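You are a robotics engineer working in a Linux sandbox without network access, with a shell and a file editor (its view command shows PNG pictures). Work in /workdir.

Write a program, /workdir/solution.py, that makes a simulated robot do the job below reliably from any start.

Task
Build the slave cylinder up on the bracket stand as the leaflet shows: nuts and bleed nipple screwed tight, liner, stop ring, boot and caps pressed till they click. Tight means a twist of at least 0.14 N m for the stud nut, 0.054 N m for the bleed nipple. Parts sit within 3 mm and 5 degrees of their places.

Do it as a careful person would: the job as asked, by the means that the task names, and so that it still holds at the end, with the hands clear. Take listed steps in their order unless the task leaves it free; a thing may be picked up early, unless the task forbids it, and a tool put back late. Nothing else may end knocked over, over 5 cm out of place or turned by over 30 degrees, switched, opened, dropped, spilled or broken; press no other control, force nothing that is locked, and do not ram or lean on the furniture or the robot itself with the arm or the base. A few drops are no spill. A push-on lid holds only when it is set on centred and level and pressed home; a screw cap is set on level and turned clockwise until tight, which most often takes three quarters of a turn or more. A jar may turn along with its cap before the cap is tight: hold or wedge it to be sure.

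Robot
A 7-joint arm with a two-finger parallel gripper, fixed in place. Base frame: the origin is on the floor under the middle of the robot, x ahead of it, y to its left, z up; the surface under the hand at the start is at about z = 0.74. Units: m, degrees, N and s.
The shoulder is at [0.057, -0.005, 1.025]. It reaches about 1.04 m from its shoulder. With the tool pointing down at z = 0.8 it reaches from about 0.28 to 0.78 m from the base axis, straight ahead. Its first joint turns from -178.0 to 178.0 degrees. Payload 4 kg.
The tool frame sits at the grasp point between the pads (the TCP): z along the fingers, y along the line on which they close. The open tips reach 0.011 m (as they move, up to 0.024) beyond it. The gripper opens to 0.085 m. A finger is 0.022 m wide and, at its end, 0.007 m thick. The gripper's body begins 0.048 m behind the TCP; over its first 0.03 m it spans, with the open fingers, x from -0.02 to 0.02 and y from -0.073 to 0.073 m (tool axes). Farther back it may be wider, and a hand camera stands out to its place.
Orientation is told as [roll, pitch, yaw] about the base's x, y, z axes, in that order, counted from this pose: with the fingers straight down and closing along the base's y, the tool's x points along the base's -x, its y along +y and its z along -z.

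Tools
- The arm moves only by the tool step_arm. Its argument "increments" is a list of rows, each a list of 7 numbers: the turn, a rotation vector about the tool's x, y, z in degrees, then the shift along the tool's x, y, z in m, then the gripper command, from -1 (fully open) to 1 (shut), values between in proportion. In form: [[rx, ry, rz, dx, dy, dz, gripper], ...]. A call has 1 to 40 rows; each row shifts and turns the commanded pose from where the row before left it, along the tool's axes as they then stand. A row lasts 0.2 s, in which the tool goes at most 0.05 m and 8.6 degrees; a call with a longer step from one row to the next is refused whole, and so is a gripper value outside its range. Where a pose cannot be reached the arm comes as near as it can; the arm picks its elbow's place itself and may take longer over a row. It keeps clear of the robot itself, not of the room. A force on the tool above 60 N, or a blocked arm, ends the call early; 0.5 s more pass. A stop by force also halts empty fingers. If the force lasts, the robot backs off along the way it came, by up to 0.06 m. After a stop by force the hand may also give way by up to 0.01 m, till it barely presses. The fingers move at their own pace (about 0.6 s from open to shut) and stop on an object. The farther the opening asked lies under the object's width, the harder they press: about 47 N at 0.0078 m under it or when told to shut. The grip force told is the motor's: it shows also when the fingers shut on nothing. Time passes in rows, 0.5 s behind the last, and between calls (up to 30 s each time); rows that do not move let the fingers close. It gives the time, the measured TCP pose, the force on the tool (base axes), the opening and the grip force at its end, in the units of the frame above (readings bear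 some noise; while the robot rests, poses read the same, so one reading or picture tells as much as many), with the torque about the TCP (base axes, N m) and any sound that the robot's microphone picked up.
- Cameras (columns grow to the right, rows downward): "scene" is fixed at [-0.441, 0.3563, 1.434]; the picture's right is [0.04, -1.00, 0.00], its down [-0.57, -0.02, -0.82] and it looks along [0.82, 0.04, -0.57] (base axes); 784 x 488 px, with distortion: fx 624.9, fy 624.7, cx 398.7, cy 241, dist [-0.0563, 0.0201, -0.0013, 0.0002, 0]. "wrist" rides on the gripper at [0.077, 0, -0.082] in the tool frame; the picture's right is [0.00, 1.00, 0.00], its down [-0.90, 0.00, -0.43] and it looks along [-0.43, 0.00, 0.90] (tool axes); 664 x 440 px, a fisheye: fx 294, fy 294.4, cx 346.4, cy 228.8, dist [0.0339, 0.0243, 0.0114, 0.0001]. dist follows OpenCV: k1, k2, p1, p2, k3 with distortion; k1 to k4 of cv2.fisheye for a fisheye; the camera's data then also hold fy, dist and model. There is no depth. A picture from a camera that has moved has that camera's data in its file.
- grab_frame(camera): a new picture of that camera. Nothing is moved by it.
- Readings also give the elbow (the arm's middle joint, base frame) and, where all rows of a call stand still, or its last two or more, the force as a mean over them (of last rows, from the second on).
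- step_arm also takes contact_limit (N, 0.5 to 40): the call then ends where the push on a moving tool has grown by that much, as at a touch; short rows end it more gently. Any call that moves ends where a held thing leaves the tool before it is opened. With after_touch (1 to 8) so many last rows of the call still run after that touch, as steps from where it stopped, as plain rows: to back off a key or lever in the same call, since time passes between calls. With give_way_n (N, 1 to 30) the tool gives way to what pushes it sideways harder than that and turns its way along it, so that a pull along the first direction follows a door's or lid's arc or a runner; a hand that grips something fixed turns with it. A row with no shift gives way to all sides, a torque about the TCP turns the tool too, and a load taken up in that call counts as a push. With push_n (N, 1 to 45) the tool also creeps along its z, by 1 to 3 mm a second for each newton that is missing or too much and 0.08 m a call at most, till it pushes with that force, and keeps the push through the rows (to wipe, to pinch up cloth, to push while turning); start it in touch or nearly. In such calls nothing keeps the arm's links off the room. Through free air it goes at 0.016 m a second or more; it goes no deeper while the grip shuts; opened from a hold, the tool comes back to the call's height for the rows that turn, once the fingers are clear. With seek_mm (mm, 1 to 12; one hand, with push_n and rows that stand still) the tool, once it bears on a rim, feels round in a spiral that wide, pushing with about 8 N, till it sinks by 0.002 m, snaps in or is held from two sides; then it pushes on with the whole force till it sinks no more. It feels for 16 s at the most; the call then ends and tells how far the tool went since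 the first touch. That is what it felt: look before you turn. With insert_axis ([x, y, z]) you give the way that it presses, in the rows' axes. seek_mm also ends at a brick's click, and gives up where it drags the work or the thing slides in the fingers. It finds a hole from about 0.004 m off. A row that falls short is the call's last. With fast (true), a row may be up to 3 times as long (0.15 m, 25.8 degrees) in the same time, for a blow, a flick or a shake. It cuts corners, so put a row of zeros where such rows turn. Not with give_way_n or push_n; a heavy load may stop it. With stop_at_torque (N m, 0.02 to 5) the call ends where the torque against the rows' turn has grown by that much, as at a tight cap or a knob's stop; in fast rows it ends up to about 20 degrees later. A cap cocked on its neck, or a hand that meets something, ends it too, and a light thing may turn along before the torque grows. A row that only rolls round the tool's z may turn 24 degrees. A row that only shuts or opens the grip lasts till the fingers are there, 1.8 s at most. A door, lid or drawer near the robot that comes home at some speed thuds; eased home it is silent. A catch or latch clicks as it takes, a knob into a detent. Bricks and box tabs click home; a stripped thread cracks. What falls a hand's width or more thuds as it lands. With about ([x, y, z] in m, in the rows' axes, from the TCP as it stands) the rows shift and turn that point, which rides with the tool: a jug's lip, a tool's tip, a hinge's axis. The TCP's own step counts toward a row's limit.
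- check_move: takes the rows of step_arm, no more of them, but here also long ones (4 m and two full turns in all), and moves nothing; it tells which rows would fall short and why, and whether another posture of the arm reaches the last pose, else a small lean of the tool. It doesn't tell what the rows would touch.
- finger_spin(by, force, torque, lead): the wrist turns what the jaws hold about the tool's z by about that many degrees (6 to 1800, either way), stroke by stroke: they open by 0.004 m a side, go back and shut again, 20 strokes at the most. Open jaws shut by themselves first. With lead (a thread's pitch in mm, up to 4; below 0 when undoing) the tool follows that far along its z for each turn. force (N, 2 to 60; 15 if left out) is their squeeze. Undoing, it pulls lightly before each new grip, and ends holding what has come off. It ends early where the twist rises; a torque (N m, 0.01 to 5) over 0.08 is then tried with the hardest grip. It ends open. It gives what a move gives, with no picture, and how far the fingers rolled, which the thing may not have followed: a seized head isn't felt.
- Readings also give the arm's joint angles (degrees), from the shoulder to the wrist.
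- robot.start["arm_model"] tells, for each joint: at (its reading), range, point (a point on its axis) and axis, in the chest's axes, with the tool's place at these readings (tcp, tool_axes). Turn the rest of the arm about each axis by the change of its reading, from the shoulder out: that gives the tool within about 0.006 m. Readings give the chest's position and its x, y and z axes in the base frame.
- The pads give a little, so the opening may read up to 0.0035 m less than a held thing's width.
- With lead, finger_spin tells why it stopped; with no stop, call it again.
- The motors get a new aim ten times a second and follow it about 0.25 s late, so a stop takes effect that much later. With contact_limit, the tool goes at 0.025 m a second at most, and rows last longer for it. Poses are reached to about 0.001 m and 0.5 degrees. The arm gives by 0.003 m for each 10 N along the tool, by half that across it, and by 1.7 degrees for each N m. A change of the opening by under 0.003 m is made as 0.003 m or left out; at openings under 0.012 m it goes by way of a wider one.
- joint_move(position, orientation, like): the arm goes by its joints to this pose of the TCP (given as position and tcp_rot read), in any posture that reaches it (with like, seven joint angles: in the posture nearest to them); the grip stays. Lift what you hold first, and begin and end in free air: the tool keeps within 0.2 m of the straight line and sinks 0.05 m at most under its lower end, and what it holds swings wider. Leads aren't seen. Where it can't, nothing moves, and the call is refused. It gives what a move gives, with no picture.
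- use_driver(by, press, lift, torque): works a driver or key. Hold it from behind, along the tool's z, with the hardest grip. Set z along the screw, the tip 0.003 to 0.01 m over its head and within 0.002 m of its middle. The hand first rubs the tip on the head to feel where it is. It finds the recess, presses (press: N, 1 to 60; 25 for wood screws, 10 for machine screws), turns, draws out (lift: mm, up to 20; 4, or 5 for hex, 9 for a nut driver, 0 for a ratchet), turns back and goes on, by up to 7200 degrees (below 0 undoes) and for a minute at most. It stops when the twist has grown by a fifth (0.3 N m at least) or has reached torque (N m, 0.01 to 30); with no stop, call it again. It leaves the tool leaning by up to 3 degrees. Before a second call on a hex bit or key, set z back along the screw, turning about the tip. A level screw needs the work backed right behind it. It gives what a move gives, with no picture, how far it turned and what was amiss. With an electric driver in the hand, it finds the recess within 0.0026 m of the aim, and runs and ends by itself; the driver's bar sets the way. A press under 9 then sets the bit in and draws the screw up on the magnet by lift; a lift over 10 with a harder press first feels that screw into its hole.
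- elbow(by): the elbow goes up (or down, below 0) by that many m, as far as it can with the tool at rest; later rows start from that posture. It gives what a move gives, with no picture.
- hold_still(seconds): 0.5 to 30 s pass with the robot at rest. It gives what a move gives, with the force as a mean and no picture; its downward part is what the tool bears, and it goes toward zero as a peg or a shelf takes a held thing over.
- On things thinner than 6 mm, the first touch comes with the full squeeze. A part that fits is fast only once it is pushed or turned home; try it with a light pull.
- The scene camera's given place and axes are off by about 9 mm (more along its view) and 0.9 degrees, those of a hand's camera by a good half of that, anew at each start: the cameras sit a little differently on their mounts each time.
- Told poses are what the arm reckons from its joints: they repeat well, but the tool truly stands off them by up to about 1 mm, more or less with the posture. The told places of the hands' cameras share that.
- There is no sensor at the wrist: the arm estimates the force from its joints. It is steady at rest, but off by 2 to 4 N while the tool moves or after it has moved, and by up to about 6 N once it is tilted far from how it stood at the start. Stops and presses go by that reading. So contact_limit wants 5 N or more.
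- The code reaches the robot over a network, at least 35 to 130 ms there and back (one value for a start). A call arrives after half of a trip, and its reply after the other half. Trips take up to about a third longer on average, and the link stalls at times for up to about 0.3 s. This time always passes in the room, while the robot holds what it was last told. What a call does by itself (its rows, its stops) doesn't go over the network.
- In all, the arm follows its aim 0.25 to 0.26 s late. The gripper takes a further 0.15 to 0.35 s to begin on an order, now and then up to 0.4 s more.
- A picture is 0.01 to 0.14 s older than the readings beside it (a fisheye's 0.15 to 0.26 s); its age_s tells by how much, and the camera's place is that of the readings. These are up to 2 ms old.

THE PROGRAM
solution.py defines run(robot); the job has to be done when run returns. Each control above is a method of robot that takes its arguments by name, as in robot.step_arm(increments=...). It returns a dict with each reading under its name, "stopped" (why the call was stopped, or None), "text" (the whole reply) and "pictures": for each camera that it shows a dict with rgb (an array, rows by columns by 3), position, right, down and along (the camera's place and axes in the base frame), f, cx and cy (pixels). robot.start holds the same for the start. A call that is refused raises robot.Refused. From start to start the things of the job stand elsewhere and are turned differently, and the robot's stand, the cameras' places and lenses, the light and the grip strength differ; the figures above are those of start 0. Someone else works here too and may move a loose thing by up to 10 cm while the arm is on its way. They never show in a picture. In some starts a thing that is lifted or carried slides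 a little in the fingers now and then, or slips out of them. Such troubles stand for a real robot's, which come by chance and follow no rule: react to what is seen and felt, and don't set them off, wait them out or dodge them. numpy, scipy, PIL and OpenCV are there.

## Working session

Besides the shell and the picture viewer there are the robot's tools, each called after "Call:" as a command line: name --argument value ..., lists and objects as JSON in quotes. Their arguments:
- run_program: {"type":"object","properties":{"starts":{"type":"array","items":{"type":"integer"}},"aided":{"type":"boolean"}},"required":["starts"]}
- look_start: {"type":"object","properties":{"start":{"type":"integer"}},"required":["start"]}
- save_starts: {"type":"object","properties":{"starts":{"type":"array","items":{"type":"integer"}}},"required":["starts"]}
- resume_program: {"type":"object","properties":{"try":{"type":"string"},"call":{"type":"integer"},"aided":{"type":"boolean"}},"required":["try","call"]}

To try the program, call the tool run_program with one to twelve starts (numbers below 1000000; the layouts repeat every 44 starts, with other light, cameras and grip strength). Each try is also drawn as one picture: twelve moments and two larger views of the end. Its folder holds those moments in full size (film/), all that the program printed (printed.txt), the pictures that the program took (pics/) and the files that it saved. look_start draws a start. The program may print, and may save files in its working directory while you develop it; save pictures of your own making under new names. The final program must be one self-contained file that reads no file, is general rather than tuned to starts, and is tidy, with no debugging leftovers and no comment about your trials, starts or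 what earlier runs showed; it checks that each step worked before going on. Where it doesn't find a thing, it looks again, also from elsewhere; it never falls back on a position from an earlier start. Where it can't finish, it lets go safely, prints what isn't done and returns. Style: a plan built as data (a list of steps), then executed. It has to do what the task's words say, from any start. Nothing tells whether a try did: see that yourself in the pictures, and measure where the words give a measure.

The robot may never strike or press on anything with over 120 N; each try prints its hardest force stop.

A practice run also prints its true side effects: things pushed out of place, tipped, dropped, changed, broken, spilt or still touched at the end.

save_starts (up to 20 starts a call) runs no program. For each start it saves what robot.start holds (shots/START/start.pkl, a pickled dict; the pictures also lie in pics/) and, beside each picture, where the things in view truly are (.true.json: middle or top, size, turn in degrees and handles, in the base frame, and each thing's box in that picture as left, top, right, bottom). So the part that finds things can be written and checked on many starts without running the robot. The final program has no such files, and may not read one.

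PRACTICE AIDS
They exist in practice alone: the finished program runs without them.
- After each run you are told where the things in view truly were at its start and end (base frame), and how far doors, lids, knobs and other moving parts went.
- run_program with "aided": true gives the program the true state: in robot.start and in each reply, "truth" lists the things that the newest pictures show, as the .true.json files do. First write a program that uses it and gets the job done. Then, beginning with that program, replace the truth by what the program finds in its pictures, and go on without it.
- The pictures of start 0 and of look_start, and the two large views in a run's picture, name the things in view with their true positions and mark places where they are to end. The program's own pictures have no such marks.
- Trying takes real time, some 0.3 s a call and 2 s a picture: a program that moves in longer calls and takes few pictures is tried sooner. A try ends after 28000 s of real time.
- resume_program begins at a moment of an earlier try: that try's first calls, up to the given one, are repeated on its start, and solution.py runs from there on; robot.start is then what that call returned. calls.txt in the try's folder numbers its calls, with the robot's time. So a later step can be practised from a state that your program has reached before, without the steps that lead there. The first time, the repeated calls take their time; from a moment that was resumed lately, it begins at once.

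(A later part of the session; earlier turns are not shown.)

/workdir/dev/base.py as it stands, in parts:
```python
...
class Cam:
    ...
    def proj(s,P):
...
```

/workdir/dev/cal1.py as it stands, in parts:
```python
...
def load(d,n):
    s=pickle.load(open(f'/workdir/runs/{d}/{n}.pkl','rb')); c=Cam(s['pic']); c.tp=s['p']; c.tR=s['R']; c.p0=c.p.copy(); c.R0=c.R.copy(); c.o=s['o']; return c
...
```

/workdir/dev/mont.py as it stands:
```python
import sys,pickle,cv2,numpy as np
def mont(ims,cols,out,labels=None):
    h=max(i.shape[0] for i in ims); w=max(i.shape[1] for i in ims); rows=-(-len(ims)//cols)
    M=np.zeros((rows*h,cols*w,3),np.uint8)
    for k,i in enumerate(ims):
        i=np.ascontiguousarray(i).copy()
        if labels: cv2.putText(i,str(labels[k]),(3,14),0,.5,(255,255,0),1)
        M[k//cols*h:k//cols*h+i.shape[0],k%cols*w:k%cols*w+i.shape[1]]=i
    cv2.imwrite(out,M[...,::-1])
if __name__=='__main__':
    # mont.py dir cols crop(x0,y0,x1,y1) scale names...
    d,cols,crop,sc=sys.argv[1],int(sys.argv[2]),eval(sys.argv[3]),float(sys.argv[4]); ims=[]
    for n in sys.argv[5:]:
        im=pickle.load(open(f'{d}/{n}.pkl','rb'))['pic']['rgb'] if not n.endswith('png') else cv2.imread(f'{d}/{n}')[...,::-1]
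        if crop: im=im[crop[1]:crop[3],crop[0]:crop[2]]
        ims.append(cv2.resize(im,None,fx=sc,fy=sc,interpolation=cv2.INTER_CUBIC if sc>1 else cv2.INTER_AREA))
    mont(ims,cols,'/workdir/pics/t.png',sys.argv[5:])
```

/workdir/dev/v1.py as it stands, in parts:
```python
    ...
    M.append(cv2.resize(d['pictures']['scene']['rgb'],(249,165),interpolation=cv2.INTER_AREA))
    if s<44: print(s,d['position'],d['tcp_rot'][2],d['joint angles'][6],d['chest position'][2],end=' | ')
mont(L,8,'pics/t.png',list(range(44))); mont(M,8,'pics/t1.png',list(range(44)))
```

```bash
mkdir -p /workdir/src; cd /workdir/src; cat > a_geom.py <<'E'
"""Builds the slave cylinder up on its bracket stand, in the order of the leaflet.

Lengths are in mm, angles in degrees, places in the robot's base frame unless said otherwise.
The job board's frame has x along the board to the right, y away from the robot and z up.
"""
import itertools
import math
from dataclasses import dataclass, field

import cv2
import numpy as np
from scipy.spatial.transform import Rotation

X, Y, Z = np.eye(3)


class Trouble(Exception):
    """A step did not go as it should."""


# ---------------------------------------------------------------- geometry

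def vec(*values):
    return np.array(values, float)


def norm(v):
    return np.linalg.norm(v, axis=-1)


def unit(v):
    return v / (norm(v)[..., None] + 1e-12)


def angle(a, b):
    return math.degrees(math.acos(np.clip(unit(a) @ unit(b), -1, 1)))


def wrap(degrees, period=360):
    return (degrees + period / 2) % period - period / 2


def turn(rotvec):
    """The rotation matrix of a rotation vector in degrees."""
    return cv2.Rodrigues(np.radians(np.asarray(rotvec, float)))[0]


def heading(degrees):
    return vec(math.cos(math.radians(degrees)), math.sin(math.radians(degrees)), 0)


def bearing(v):
    return math.degrees(math.atan2(v[1], v[0]))


def axes(z, x):
    """The rotation with this z axis whose x axis is nearest to x."""
    z = unit(z)
    x = unit(x - z * (x @ z))
    return np.column_stack([x, np.cross(z, x), z])


class Pose:
    """A place t and a rotation R; called on points, it takes them out of its own frame."""

    def __init__(self, t=(0, 0, 0), R=np.eye(3)):
        self.t, self.R = np.array(t, float), R
        self.x, self.y, self.z = R.T

    def __call__(self, points):
        return np.asarray(points, float) @ self.R.T + self.t

    def __mul__(self, other):
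        return Pose(self(other.t), self.R @ other.R)

    def __add__(self, shift):
        return Pose(self.t + shift, self.R)

    def local(self, points):
        return (points - self.t) @ self.R

    def inverse(self):
        return Pose(-self.t @ self.R, self.R.T)

    def nudged(self, step):
        """Shifted by step[:3] and turned about its own origin by step[3:], both in outer axes."""
        return Pose(self.t + step[:3], turn(step[3:]) @ self.R)

    def turned(self, rotvec, about):
        R = turn(rotvec)
        return Pose(about + R @ (self.t - about), R @ self.R)


E
cat > b_arm.py <<'E'
# ---------------------------------------------------------------- arm and hand

SHOULDER = vec(60, 0, 1024.8)
UPPER_ARM, FOREARM, WRIST_TO_TCP = 420.8, 314.3, 309.5
JOINT_LIMITS = vec(172, 122, 172, 141, 172, 114, 172)
FINGERS_DOWN = np.diag([-1., 1, -1])
WIDE = 85.


def tip_reach(gap):
    """How far the finger tips stand beyond the TCP at this opening."""
    return 57.15 * math.sqrt(1 - (gap / 114.3 - .1028) ** 2) - 33.2


def joint_angles(pose, swivel=0.):
    """The joint angles for a tool pose, the elbow that far from its top place; None out of reach."""
    wrist = pose.t - WRIST_TO_TCP * pose.z - SHOULDER
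    span = norm(wrist)
    bend = (span ** 2 - UPPER_ARM ** 2 - FOREARM ** 2) / (2 * UPPER_ARM * FOREARM)
    if not -1 < bend < .95:
        return None
    along = wrist / span
    up = turn(along * swivel) @ unit(Z - along * along[2])
    lift = math.acos((UPPER_ARM ** 2 + span ** 2 - FOREARM ** 2) / (2 * UPPER_ARM * span))
    upper = along * math.cos(lift) + up * math.sin(lift)
    side = 1 if upper[:2] @ along[:2] > 0 else -1
    q = [bearing(side * upper), side * angle(upper, Z)]
    R = turn(Z * q[0]) @ turn(Y * q[1])
    for link in (wrist - UPPER_ARM * upper, pose.z):
        q += [-bearing(link @ R), angle(link @ R, Z)]
        R = R @ turn(-Z * q[-2]) @ turn(Y * q[-1])
    q = vec(*q, -bearing(-pose.x @ R))
    return q if (abs(q) < JOINT_LIMITS).all() else None


def posture(pose):
    """The joint angles for a pose with the elbow as high as the joints allow, or None."""
    for swivel in (0, 15, -15, 30, -30):
        q = joint_angles(pose, swivel)
        if q is not None:
            return q
    return None


def tool_pose(q):
    """The tool pose at these joint angles."""
    R, t = np.eye(3), SHOULDER
    for roll, bend, length in zip(q[0:6:2] * (1, -1, -1), q[1:6:2], (UPPER_ARM, FOREARM, WRIST_TO_TCP)):
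        R = R @ turn(Z * roll) @ turn(Y * bend)
        t = t + length * R[:, 2]
    return Pose(t, R @ turn(Z * (180 - q[6])))


def hand_blocks(gap):
    """The hand at this opening, as convex blocks of 8 corners each, in the tool frame."""
    tip, inner = tip_reach(gap), gap / 2

    def block(front, back):
        return vec(*[(x, y, z) for z, x0, x1, y0, y1 in (front, back) for x in (x0, x1) for y in (y0, y1)])

    finger = [block((tip, -11, 11, inner, inner + 7), (tip - 38, -11, 11, inner, inner + 7)),
              block((tip - 12, -8, 8, inner + 7, inner + 10), (tip - 38, -8, 8, inner + 7, inner + 14)),
              block((tip - 37, -18, 18, inner + 1, inner + 15), (tip - 52, -19, 19, inner - 4, inner + 32)),
              block((tip - 50, -19, 19, inner - 4, inner + 32), (-72, -20, 20, 8, 66 + inner / 6))]
    return finger + [b * (1, -1, 1) for b in finger] + [
        block((-48, -20, 20, -20, 20), (-78, -20, 20, -40, 40)),
        block((-78, -38, 38, -68, 68), (-140, -42, 42, -45, 45)),
        block((-70, 58, 100, -24, 24), (-125, 30, 115, -24, 24)),
        block((-140, -75, 75, -50, 50), (-360, -55, 55, -55, 55))]


def grip_order(gap):
    return float(np.clip(1 - 2 * gap / WIDE, -1, 1))


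class Arm:
    """Moves the robot and keeps its last readings, the pose it was sent to and the opening asked."""

    def __init__(self, robot):
        self.robot = robot
        self.read(robot.start)
        self.aim, self.opening = self.pose, self.gap

    def read(self, reply):
        self.reply = reply
        R = Rotation.from_euler('xyz', reply['tcp_rot'], degrees=True).as_matrix() @ FINGERS_DOWN
        self.pose = Pose(vec(*reply['position']) * 1000, R)
        self.joints = vec(*reply['joint angles'])
        self.force = vec(*reply['ft_force'])
        self.gap, self.squeeze = reply['finger_gap'] * 1000, reply['grasp_force']
        self.stopped, self.heard = reply['stopped'], reply.get('heard') or ''

    def rows(self, start, goal, opening, step=48., degrees=8.4):
        """The rows of a straight move."""
        spin = Rotation.from_matrix(start.R.T @ goal.R).as_rotvec(degrees=True)
        if norm(spin[:2]) < 1e-3 and norm(goal.t - start.t) < 1:
            degrees = 23.9
        count = max(1, math.ceil(max(norm(goal.t - start.t) / step, norm(spin) / degrees)))
        shift = (goal.t - start.t) / count / 1000
        return [[*(spin / count).tolist(), *(shift @ start.R @ turn(spin * k / count)).tolist(), grip_order(opening)]
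                for k in range(count)]

    def move(self, *goals, step=48., still=0, **options):
        """Goes through the goals in turn: a pose is a straight move, a number an opening of the jaws."""
        rows, at = [], self.aim
        for goal in goals:
            if isinstance(goal, Pose):
                rows += self.rows(at, goal, self.opening, step)
                at = goal
            else:
                self.opening = goal
                rows += self.rows(at, at, goal)
        rows += self.rows(at, at, self.opening) * still
        for first in range(0, len(rows), 40):
            self.read(self.robot.step_arm(increments=rows[first:first + 40], **options))
            if self.stopped:
                at = self.pose
                break
        self.aim = at
        return not self.stopped

    def swing(self, goal):
        """Goes to a pose by the joints, which also puts the elbow back on top."""
        q = posture(goal)
        if q is None:
            raise Trouble('a pose is out of reach')
        rpy = Rotation.from_matrix(goal.R @ FINGERS_DOWN).as_euler('xyz', degrees=True)
        self.read(self.robot.joint_move(position=(goal.t / 1000).tolist(), orientation=rpy.tolist(), like=q.tolist()))
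        self.aim = self.pose if self.stopped else goal
        return not self.stopped

    def picture(self):
        return self.robot.grab_frame(camera='wrist')['pictures']['wrist']


E
cat > c_view.py <<'E'
# ---------------------------------------------------------------- pictures

class View:
    """A picture of the hand's fisheye camera; mount corrects the camera's told place."""

    def __init__(self, picture, tool, gap, mount):
        self.rgb = np.asarray(picture['rgb'], np.float32)
        self.focal, self.centre = vec(picture['f'], picture['fy']), vec(picture['cx'], picture['cy'])
        self.bend = np.r_[picture['dist'][::-1], 1]
        u, _, vt = np.linalg.svd(vec(picture['right'], picture['down'], picture['along']).T)
        self.told = Pose(vec(*picture['position']) * 1000, u @ vt)
        self.tool, self.gap = tool, gap
        self.remount(mount)

    def remount(self, mount):
        self.pose = self.told * mount
        hand = np.zeros(self.rgb.shape[:2], np.uint8)
        for block in hand_blocks(self.gap)[:-2]:
            cv2.fillConvexPoly(hand, cv2.convexHull(self.project(self.tool(block)).round().astype(np.int32)), 1)
        rows, columns = np.indices(hand.shape)
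        hand[np.hypot(columns - self.centre[0], rows - self.centre[1]) > 1.15 * self.focal[0]] = 1
        hand[[0, -1]] = hand[:, [0, -1]] = 1
        self.free = cv2.dilate(hand, np.ones((5, 5))) == 0

    def project(self, points, pose=None):
        seen = (pose or self.pose).local(points)
        radius = np.hypot(seen[..., 0], seen[..., 1]) + 1e-9
        off_axis = np.minimum(np.arctan2(radius, seen[..., 2]), 1.7)
        scale = off_axis * np.polyval(self.bend, off_axis ** 2) / radius
        return seen[..., :2] * scale[..., None] * self.focal + self.centre

    def ray(self, pixels):
        flat = (pixels - self.centre) / self.focal
        radius = off_axis = norm(flat)
        for _ in range(10):
            off_axis = radius / np.polyval(self.bend, off_axis ** 2)
        seen = np.concatenate([unit(flat) * np.sin(off_axis)[..., None], np.cos(off_axis)[..., None]], -1)
        return seen @ self.pose.R.T

    def on_level(self, pixels, height):
        ray = self.ray(pixels)
        return self.pose.t + ray * ((height - self.pose.t[2]) / np.minimum(ray[..., 2], -.05))[..., None]

    def shows(self, pixels):
        index = np.clip(pixels.round(), 0, vec(*self.free.shape[::-1]) - 1).astype(int)
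        return self.free[index[..., 1], index[..., 0]]

    def sample(self, pixels, image=None):
        """The picture's values at a two-dimensional array of pixel places."""
        image = self.rgb if image is None else image
        return cv2.remap(image, pixels.astype(np.float32), None, cv2.INTER_CUBIC, borderMode=cv2.BORDER_REPLICATE)

    def across(self, points, tangents, reach):
        """Colour profiles across model edges, in half pixels out to reach on both sides."""
        pixels = self.project(points)
        along = unit(self.project(points + .1 * tangents) - pixels)
        normals = along[:, ::-1] * (1, -1)
        line = pixels[:, None] + normals[:, None] * np.arange(-reach, reach + .1, .5)[:, None]
        return pixels, normals, sum(self.sample(line + k * along[:, None]) for k in (-1, 0, 1)) / 3

    def edges(self, points, tangents, reach):
        """Finds the picture's edges near model edge points: which were found, where, and their normals."""
        pixels, normals, profiles = self.across(points, tangents, reach + 1)
        slope = norm(profiles[:, 2:] - profiles[:, :-2])
        offsets = np.arange(-reach - .5, reach + .6, .5)
        best = (slope * np.exp(-.5 * (offsets / reach) ** 2))[:, 1:-1].argmax(1) + 1
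        before, peak, after = (slope[np.arange(len(best)), best + k] for k in (-1, 0, 1))
        offset = offsets[best] + .25 * (before - after) / np.minimum(before - 2 * peak + after, -1e-6)
        found = (peak >= before) & (peak >= after) & (peak > 5) & self.shows(pixels)
        return found, (pixels + normals * offset[:, None])[found], normals[found]


def circle(centre, radius, count=40):
    """Points and tangents of a level circle."""
    a = np.arange(count) * 2 * np.pi / count
    return centre + radius * np.c_[np.cos(a), np.sin(a), 0 * a], np.c_[-np.sin(a), np.cos(a), 0 * a]


def line(start, end, count):
    share = (np.arange(count)[:, None] + .5) / count
    return start + share * (end - start), np.tile(unit(end - start), (count, 1))


def joined(edges):
    return tuple(np.vstack(column) for column in zip(*edges))


def slab_edges(x0, x1, y0, y1, top, foot, eye, count):
    """The outline of a flat box: the foot of the sides that face the eye, the top of the others."""
    corners = vec((x0, y0, 0), (x1, y0, 0), (x1, y1, 0), (x0, y1, 0))
    facing = (eye[1] < y0, eye[0] > x1, eye[1] > y1, eye[0] < x0)
    return [line(corners[k] + Z * level, corners[(k + 1) % 4] + Z * level, count // (1 + k % 2))
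            for k, level in enumerate(np.where(facing, foot, top))]


def solve(residuals, size, scale, spread):
    """One robust Gauss-Newton step; spread is how far each unknown may be expected to move."""
    base = residuals(np.zeros(size))
    slopes = np.array([(residuals(.01 * e) - base) / .01 for e in np.eye(size)]).T
    step = np.zeros(size)
    for _ in range(10):
        weights = 1 / (1 + ((base + slopes @ step) / scale) ** 2)
        step = -np.linalg.solve(slopes.T @ (slopes * weights[:, None]) + np.diag(1 / spread ** 2),
                                slopes.T @ (weights * base))
    return step


def fit_pose(views, outline, pose, freedom, reaches=(4, 2, 2)):
    """Moves a pose along the rows of freedom(pose) till outline(eye), in its frame, lies on the pictures' edges."""
    for reach in reaches:
        ways, matches = freedom(pose), []
        for view in views:
            points, tangents = outline(pose.local(view.pose.t))
            found, pixels, normals = view.edges(pose(points), tangents @ pose.R.T, reach)
            matches.append((view, points[found], pixels, normals))

        def residuals(step):
            moved = pose.nudged(step @ ways)
            return np.concatenate([((v.project(moved(p)) - px) * n).sum(1) for v, p, px, n in matches])

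        pose = pose.nudged(solve(residuals, len(ways), reach / 5, np.full(len(ways), 3.)) @ ways)
    return pose


def match(views, outline, pose):
    """The share of the outline in view that has an edge of the pictures within a pixel."""
    hits = total = 0
    for view in views:
        points, tangents = outline(pose.local(view.pose.t))
        pixels = view.project(pose(points))
        found, edge, _ = view.edges(pose(points), tangents @ pose.R.T, 3)
        hits += (norm(edge - pixels[found]) < .9).sum()
        total += view.shows(pixels).sum()
    return hits / max(total, 15)


def moves(*which):
    """A freedom of so many of: shifts along x, y, z (0, 1, 2) and turns about them (3, 4, 5)."""
    return lambda pose: np.eye(6)[list(which)]


E
cat > d_board.py <<'E'
# ---------------------------------------------------------------- board and stand

BOARD_LEVEL, BOARD_THICKNESS = 752., 12.
BOARD = (-369.8, 429., -225., 94.3)
STAND_BASE, STAND_BASE_TOP, BRACKET_TOP = (-99.1, 158.8, -70.8, 63.9), 10.8, 68.2
BIG_BORE, SMALL_BORE = vec(-25.4, -3.4, BRACKET_TOP), vec(85.6, -3.4, BRACKET_TOP)


def board_edges(eye):
    return joined(slab_edges(*BOARD, 0, 0, eye, 70))


def base_edges(eye):
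    return joined(slab_edges(*STAND_BASE, STAND_BASE_TOP, 0, eye, 36))


def stand_edges(eye):
    return joined([base_edges(eye), circle(BIG_BORE, 40.55, 48), circle(BIG_BORE, 50.4, 48),
                   circle(SMALL_BORE, 19.4, 48)])


def plan_view(view, image, frame, box, pixel):
    """An image of the view, redrawn as seen from above on the level of the frame; 0 where hidden."""
    x, y = np.meshgrid(np.arange(box[0], box[1], pixel), np.arange(box[2], box[3], pixel))
    pixels = view.project(frame(np.dstack([x, y, 0 * x])))
    shown = view.shows(pixels)
    return (view.sample(pixels, image).T * shown.T).T, shown


def locate_stand(view):
    """The rough pose of the stand from its blue base, and the share of that base which shows blue."""
    red, green, blue = cv2.GaussianBlur(view.rgb, (0, 0), 1).transpose(2, 0, 1) + 4
    is_blue = ((blue > 1.45 * red) & (blue > 1.1 * green)).astype(np.float32)
    x0, x1, y0, y1 = STAND_BASE
    size, best = (round((x1 - x0) / 3), round((y1 - y0) / 3)), (-1, None)
    for yaw in range(0, 180, 3):
        frame = Pose((*view.pose.t[:2], BOARD_LEVEL + STAND_BASE_TOP), turn(Z * yaw))
        seen, _ = plan_view(view, is_blue, frame, (-600, 600, -600, 600), 3)
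        inside, around = (cv2.boxFilter(seen, -1, (size[0] + k, size[1] + k), normalize=False) for k in (0, 12))
        score = (2 * inside - around) / (size[0] * size[1])
        row, column = np.unravel_index(score.argmax(), score.shape)
        if score.max() > best[0]:
            best = score.max(), Pose(frame((3 * column - 600, 3 * row - 600, -STAND_BASE_TOP)), frame.R)
    share, middle = best
    if middle.y[:2] @ middle.t[:2] < 0:
        middle = middle * Pose(R=turn(Z * 180))
    return middle * Pose((-(x0 + x1) / 2, -(y0 + y1) / 2, 0)), share


def calibrate(views, mount, board, stand, level_known):
    """Fits the camera's mount together with the poses of board and stand to the edges in all views."""
    def varied(step):
        flat = vec(0, 0, step[12], 0, 0, 0)
        return (mount * Pose(step[:3], turn(step[3:6] / 4)),
                board.nudged(flat + vec(*step[6:8], 0, 0, 0, step[8] / 4)),
                stand.nudged(flat + vec(*step[9:11], 0, 0, 0, step[11] / 4)))

    for reach in (9, 6, 4, 3, 2, 2):
        matches = []
        for (number, view), (body, outline) in itertools.product(enumerate(views), ((1, board_edges), (2, stand_edges))):
            pose = (mount, board, stand)[body]
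            points, tangents = outline(pose.local(view.pose.t))
            found, pixels, normals = view.edges(pose(points), tangents @ pose.R.T, reach)
            matches.append((number, body, points[found], pixels, normals))

        def residuals(step):
            poses = varied(step)
            eyes = [view.told * poses[0] + slip for view, slip in zip(views, step[13:].reshape(-1, 3))]
            return np.concatenate([((views[k].project(poses[body](p), eyes[k]) - px) * n).sum(1)
                                   for k, body, p, px, n in matches])

        spread = np.r_[np.full(12, 10.), .001 if level_known else 1, np.full(3 * len(views), .15)]
        mount, board, stand = varied(solve(residuals, len(spread), reach / 6, spread))
        for view in views:
            view.remount(mount)
    return mount, board, stand


E
cat > ../dev/t_stand.py <<'E'
from lib import *
import time
for s in range(44):
    d=pickle.load(open(f'/workdir/shots/{s}/start.pkl','rb')); a=Arm(type('R',(),{'start':d}))
    v=View(d['pictures']['wrist'],a.pose,a.gap,Pose()); t=time.time(); p,sh=locate_stand(v); t=time.time()-t
    T=true_board(s); print(s,(T.local(p.t)).round(0),round(wrap(bearing(p.x)-bearing(T.x))),round(float(sh),2),round(t,1),'fk',(tool_pose(a.joints).t-a.pose.t).round(1))
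E
cat > ../dev/lib.py <<'E'
import glob,pickle,json,sys,time,os
exec(''.join(open(f).read() for f in sorted(glob.glob('/workdir/src/*.py'))))
from mont import mont
np.set_printoptions(suppress=True,linewidth=200,precision=2)
def truth0(s):
    th={}
    for c in('scene','wrist'):
        for t in json.load(open(f'/workdir/shots/{s%44}/pics/000_{c}.true.json'))['things']: th[(t['name'],tuple(t.get('centre',[])))]=t
    return list(th.values())
def true_board(s):
    g=[t for t in truth0(s) if 'gasket' in t['name']][0]; R=turn(Z*g['yaw']); o=vec(*g['centre'])*1000-R@vec(-303,35,0)
    o=R@(np.round(R.T@o/50)*50); return Pose((o[0],o[1],752),R)
def blocks_on(v,im,blocks,proj):
    for b in blocks:
        for i,j in itertools.combinations(range(8),2):
            if bin(i^j).count('1')==1:
                q=proj(v.tool(np.linspace(b[i],b[j],8))); cv2.polylines(im,[(q*16).astype(np.int32)],False,(255,0,255),1,cv2.LINE_AA,4)
E
cd ../dev; python3 t_stand.py
```

```text
0 [-2. -9.  0.] 0 0.43 1.1 fk [10.8  0.2 -5.8]
1 [-4. -6.  0.] 0 0.4 1.0 fk [ 1.3 -0.7 -0.3]
2 [ 2. -3.  0.] -3 0.46 1.1 fk [ 1.7 -0.4  0.3]
3 [-6. -2.  0.] 0 0.49 1.0 fk [1.4 0.4 0.3]
4 [ -8. -18.   0.] -3 0.42 1.0 fk [ 2.5  0.5 -0.6]
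5 [-1.  2.  0.] 0 0.38 1.1 fk [ 2.2  0.1 -0.4]
6 [ 3. -5.  0.] 0 0.38 0.9 fk [ 2.5 -0.5 -0.9]
7 [ 1. -8.  0.] 0 0.43 0.9 fk [12.2  1.1 -4.8]
8 [-3. -9.  0.] 0 0.48 0.9 fk [ 0.1  5.4 -1. ]
9 [ 0. -2.  0.] 0 0.46 0.9 fk [ 1.5 -1.2 -0.6]
10 [-4. -8.  0.] -3 0.46 0.9 fk [ 2.2 -0.6  0.1]
11 [  2. -11.   0.] 0 0.38 0.9 fk [ 2.7 -0.1 -0.2]
12 [-0. -3.  0.] 0 0.5 0.9 fk [ 1.  -0.1  0.2]
13 [-0. -7.  0.] 0 0.42 0.9 fk [-4.9  1.5  2.4]
14 [-5.  3.  0.] 0 0.36 0.9 fk [ -0.8 -14.6   8.6]
15 [-1. -7.  0.] 0 0.46 0.9 fk [15.1 -1.2 -4.7]
16 [ 4. -7.  0.] 3 0.38 1.0 fk [ 8.1  1.  -3.9]
17 [ -3. -13.   0.] 0 0.44 1.1 fk [-6.8  0.3  2. ]
18 [ 7. -1.  0.] 0 0.41 1.1 fk [ 6.9  2.  -1. ]
19 [-2.  0.  0.] 0 0.48 1.1 fk [ 1.2 -0.2 -0.2]
20 [-12. -11.   0.] 0 0.41 1.1 fk [ 1.5 -1.2  0.3]
21 [-6. -9.  0.] 0 0.43 1.0 fk [ 1.8 -0.4  0.1]
22 [  5. -11.   0.] 0 0.4 1.1 fk [ 2.8  0.  -0.8]
23 [-4. -7.  0.] -3 0.43 1.1 fk [ 1.6 -1.2  0.2]
24 [-5. -8.  0.] -3 0.45 1.1 fk [ 1.1 -0.4  0.1]
25 [-3. -1.  0.] 0 0.46 1.1 fk [ 1.3 -0.2  0.2]
26 [-2. -9.  0.] 6 0.07 1.1 fk [-7.3  1.   2.9]
27 [-1. -8.  0.] 0 0.48 1.2 fk [ 1.5 -0.5  0.4]
28 [0. 1. 0.] 0 0.45 1.2 fk [11.7  1.4 -4.8]
29 [-3.  6.  0.] 0 0.52 1.2 fk [10.5  1.  -3.1]
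30 [-9. -1.  0.] 0 0.48 1.1 fk [ 1.  -0.   0.5]
31 [-3. -0.  0.] 0 0.51 1.0 fk [ 0.8 -0.  -0.1]
32 [113.  -2.   0.] 48 0.33 0.8 fk [ 1.1 -1.6 -0.1]
33 [-3. -3.  0.] 0 0.38 0.8 fk [-6.7 -1.4  1.6]
34 [ 5. -3.  0.] 0 0.51 0.9 fk [ -2.1 -14.3  -7.5]
35 [ 0. -4.  0.] 0 0.43 0.8 fk [13.3  1.1 -5.2]
36 [-0. -3.  0.] -3 0.42 0.8 fk [ 1.  -0.6  0.4]
37 [-2.  2.  0.] 0 0.49 0.8 fk [12.   0.4 -3.6]
38 [  3. -12.   0.] -3 0.39 0.9 fk [11.8  0.9 -4.4]
39 [-6. -4.  0.] 0 0.42 1.0 fk [ 3.1  0.7 -1. ]
40 [-1.  3.  0.] 0 0.39 1.1 fk [12.4  0.1 -4.6]
41 [-5. -2.  0.] 0 0.49 1.1 fk [ 1.5 -0.2  0. ]
42 [-4.  1.  0.] 0 0.52 1.1 fk [15.2  0.  -6.7]
43 [-9. -4.  0.] 0 0.52 1.1 fk [15.4 -0.3 -5.5]
```

```bash
cd /workdir; ls; ls src dev runs; wc -l src/*; cat src/a_geom.py src/b_arm.py
```

```text
dev
pics
runs
shots
show_truth.py
solution.py
src
start0
dev:
b.sh
base.py
cal1.py
cal2.py
cal3.py
cal4.py
e1.py
e10.py
e2.py
e3.py
e4.py
e5.py
e6.py
e7.py
e8.py
e9.py
edge.py
geo1.py
geo2.py
geo3.py
kin.py
lib.py
mask.npy
mont.py
p3.pkl
p4.pkl
rob.py
t_stand.py
v1.py
x.py
x3.npy

runs:
002_start1
005_start3
006_start3
007_start3
008_start3
009_start3
010_start3
011_start3
012_start3
013_start3
014_start3
015_start3
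016_start3
017_start3

src:
a_geom.py
b_arm.py
c_view.py
d_board.py
   93 src/a_geom.py
  135 src/b_arm.py
  141 src/c_view.py
   78 src/d_board.py
  447 total
"""Builds the slave cylinder up on its bracket stand, in the order of the leaflet.

Lengths are in mm, angles in degrees, places in the robot's base frame unless said otherwise.
The job board's frame has x along the board to the right, y away from the robot and z up.
"""
import itertools
import math
from dataclasses import dataclass, field

import cv2
import numpy as np
from scipy.spatial.transform import Rotation

X, Y, Z = np.eye(3)


class Trouble(Exception):
    """A step did not go as it should."""


# ---------------------------------------------------------------- geometry

def vec(*values):
    return np.array(values, float)


def norm(v):
    return np.linalg.norm(v, axis=-1)


def unit(v):
    return v / (norm(v)[..., None] + 1e-12)


def angle(a, b):
    return math.degrees(math.acos(np.clip(unit(a) @ unit(b), -1, 1)))


def wrap(degrees, period=360):
    return (degrees + period / 2) % period - period / 2


def turn(rotvec):
    """The rotation matrix of a rotation vector in degrees."""
    return cv2.Rodrigues(np.radians(np.asarray(rotvec, float)))[0]


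def heading(degrees):
    return vec(math.cos(math.radians(degrees)), math.sin(math.radians(degrees)), 0)


def bearing(v):
    return math.degrees(math.atan2(v[1], v[0]))


def axes(z, x):
    """The rotation with this z axis whose x axis is nearest to x."""
    z = unit(z)
    x = unit(x - z * (x @ z))
    return np.column_stack([x, np.cross(z, x), z])


class Pose:
    """A place t and a rotation R; called on points, it takes them out of its own frame."""

    def __init__(self, t=(0, 0, 0), R=np.eye(3)):
        self.t, self.R = np.array(t, float), R
        self.x, self.y, self.z = R.T

    def __call__(self, points):
        return np.asarray(points, float) @ self.R.T + self.t

    def __mul__(self, other):
        return Pose(self(other.t), self.R @ other.R)

    def __add__(self, shift):
        return Pose(self.t + shift, self.R)

    def local(self, points):
        return (points - self.t) @ self.R

    def inverse(self):
        return Pose(-self.t @ self.R, self.R.T)

    def nudged(self, step):
        """Shifted by step[:3] and turned about its own origin by step[3:], both in outer axes."""
        return Pose(self.t + step[:3], turn(step[3:]) @ self.R)

    def turned(self, rotvec, about):
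        R = turn(rotvec)
        return Pose(about + R @ (self.t - about), R @ self.R)


# ---------------------------------------------------------------- arm and hand

SHOULDER = vec(60, 0, 1024.8)
UPPER_ARM, FOREARM, WRIST_TO_TCP = 420.8, 314.3, 309.5
JOINT_LIMITS = vec(172, 122, 172, 141, 172, 114, 172)
FINGERS_DOWN = np.diag([-1., 1, -1])
WIDE = 85.


def tip_reach(gap):
    """How far the finger tips stand beyond the TCP at this opening."""
    return 57.15 * math.sqrt(1 - (gap / 114.3 - .1028) ** 2) - 33.2


def joint_angles(pose, swivel=0.):
    """The joint angles for a tool pose, the elbow that far from its top place; None out of reach."""
    wrist = pose.t - WRIST_TO_TCP * pose.z - SHOULDER
    span = norm(wrist)
    bend = (span ** 2 - UPPER_ARM ** 2 - FOREARM ** 2) / (2 * UPPER_ARM * FOREARM)
    if not -1 < bend < .95:
        return None
    along = wrist / span
    up = turn(along * swivel) @ unit(Z - along * along[2])
    lift = math.acos((UPPER_ARM ** 2 + span ** 2 - FOREARM ** 2) / (2 * UPPER_ARM * span))
    upper = along * math.cos(lift) + up * math.sin(lift)
    side = 1 if upper[:2] @ along[:2] > 0 else -1
    q = [bearing(side * upper), side * angle(upper, Z)]
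    R = turn(Z * q[0]) @ turn(Y * q[1])
    for link in (wrist - UPPER_ARM * upper, pose.z):
        q += [-bearing(link @ R), angle(link @ R, Z)]
        R = R @ turn(-Z * q[-2]) @ turn(Y * q[-1])
    q = vec(*q, -bearing(-pose.x @ R))
    return q if (abs(q) < JOINT_LIMITS).all() else None


def posture(pose):
    """The joint angles for a pose with the elbow as high as the joints allow, or None."""
    for swivel in (0, 15, -15, 30, -30):
        q = joint_angles(pose, swivel)
        if q is not None:
            return q
    return None


def tool_pose(q):
    """The tool pose at these joint angles."""
    R, t = np.eye(3), SHOULDER
    for roll, bend, length in zip(q[0:6:2] * (1, -1, -1), q[1:6:2], (UPPER_ARM, FOREARM, WRIST_TO_TCP)):
        R = R @ turn(Z * roll) @ turn(Y * bend)
        t = t + length * R[:, 2]
    return Pose(t, R @ turn(Z * (180 - q[6])))


def hand_blocks(gap):
    """The hand at this opening, as convex blocks of 8 corners each, in the tool frame."""
    tip, inner = tip_reach(gap), gap / 2

    def block(front, back):
        return vec(*[(x, y, z) for z, x0, x1, y0, y1 in (front, back) for x in (x0, x1) for y in (y0, y1)])

    finger = [block((tip, -11, 11, inner, inner + 7), (tip - 38, -11, 11, inner, inner + 7)),
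              block((tip - 12, -8, 8, inner + 7, inner + 10), (tip - 38, -8, 8, inner + 7, inner + 14)),
              block((tip - 37, -18, 18, inner + 1, inner + 15), (tip - 52, -19, 19, inner - 4, inner + 32)),
              block((tip - 50, -19, 19, inner - 4, inner + 32), (-72, -20, 20, 8, 66 + inner / 6))]
    return finger + [b * (1, -1, 1) for b in finger] + [
        block((-48, -20, 20, -20, 20), (-78, -20, 20, -40, 40)),
        block((-78, -38, 38, -68, 68), (-140, -42, 42, -45, 45)),
        block((-70, 58, 100, -24, 24), (-125, 30, 115, -24, 24)),
        block((-140, -75, 75, -50, 50), (-360, -55, 55, -55, 55))]


def grip_order(gap):
    return float(np.clip(1 - 2 * gap / WIDE, -1, 1))


class Arm:
    """Moves the robot and keeps its last readings, the pose it was sent to and the opening asked."""

    def __init__(self, robot):
        self.robot = robot
        self.read(robot.start)
        self.aim, self.opening = self.pose, self.gap

    def read(self, reply):
        self.reply = reply
        R = Rotation.from_euler('xyz', reply['tcp_rot'], degrees=True).as_matrix() @ FINGERS_DOWN
        self.pose = Pose(vec(*reply['position']) * 1000, R)
        self.joints = vec(*reply['joint angles'])
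        self.force = vec(*reply['ft_force'])
        self.gap, self.squeeze = reply['finger_gap'] * 1000, reply['grasp_force']
        self.stopped, self.heard = reply['stopped'], reply.get('heard') or ''

    def rows(self, start, goal, opening, step=48., degrees=8.4):
        """The rows of a straight move."""
        spin = Rotation.from_matrix(start.R.T @ goal.R).as_rotvec(degrees=True)
        if norm(spin[:2]) < 1e-3 and norm(goal.t - start.t) < 1:
            degrees = 23.9
        count = max(1, math.ceil(max(norm(goal.t - start.t) / step, norm(spin) / degrees)))
        shift = (goal.t - start.t) / count / 1000
        return [[*(spin / count).tolist(), *(shift @ start.R @ turn(spin * k / count)).tolist(), grip_order(opening)]
                for k in range(count)]

    def move(self, *goals, step=48., still=0, **options):
        """Goes through the goals in turn: a pose is a straight move, a number an opening of the jaws."""
        rows, at = [], self.aim
        for goal in goals:
            if isinstance(goal, Pose):
                rows += self.rows(at, goal, self.opening, step)
                at = goal
            else:
                self.opening = goal
                rows += self.rows(at, at, goal)
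        rows += self.rows(at, at, self.opening) * still
        for first in range(0, len(rows), 40):
            self.read(self.robot.step_arm(increments=rows[first:first + 40], **options))
            if self.stopped:
                at = self.pose
                break
        self.aim = at
        return not self.stopped

    def swing(self, goal):
        """Goes to a pose by the joints, which also puts the elbow back on top."""
        q = posture(goal)
        if q is None:
            raise Trouble('a pose is out of reach')
        rpy = Rotation.from_matrix(goal.R @ FINGERS_DOWN).as_euler('xyz', degrees=True)
        self.read(self.robot.joint_move(position=(goal.t / 1000).tolist(), orientation=rpy.tolist(), like=q.tolist()))
        self.aim = self.pose if self.stopped else goal
        return not self.stopped

    def picture(self):
        return self.robot.grab_frame(camera='wrist')['pictures']['wrist']
```

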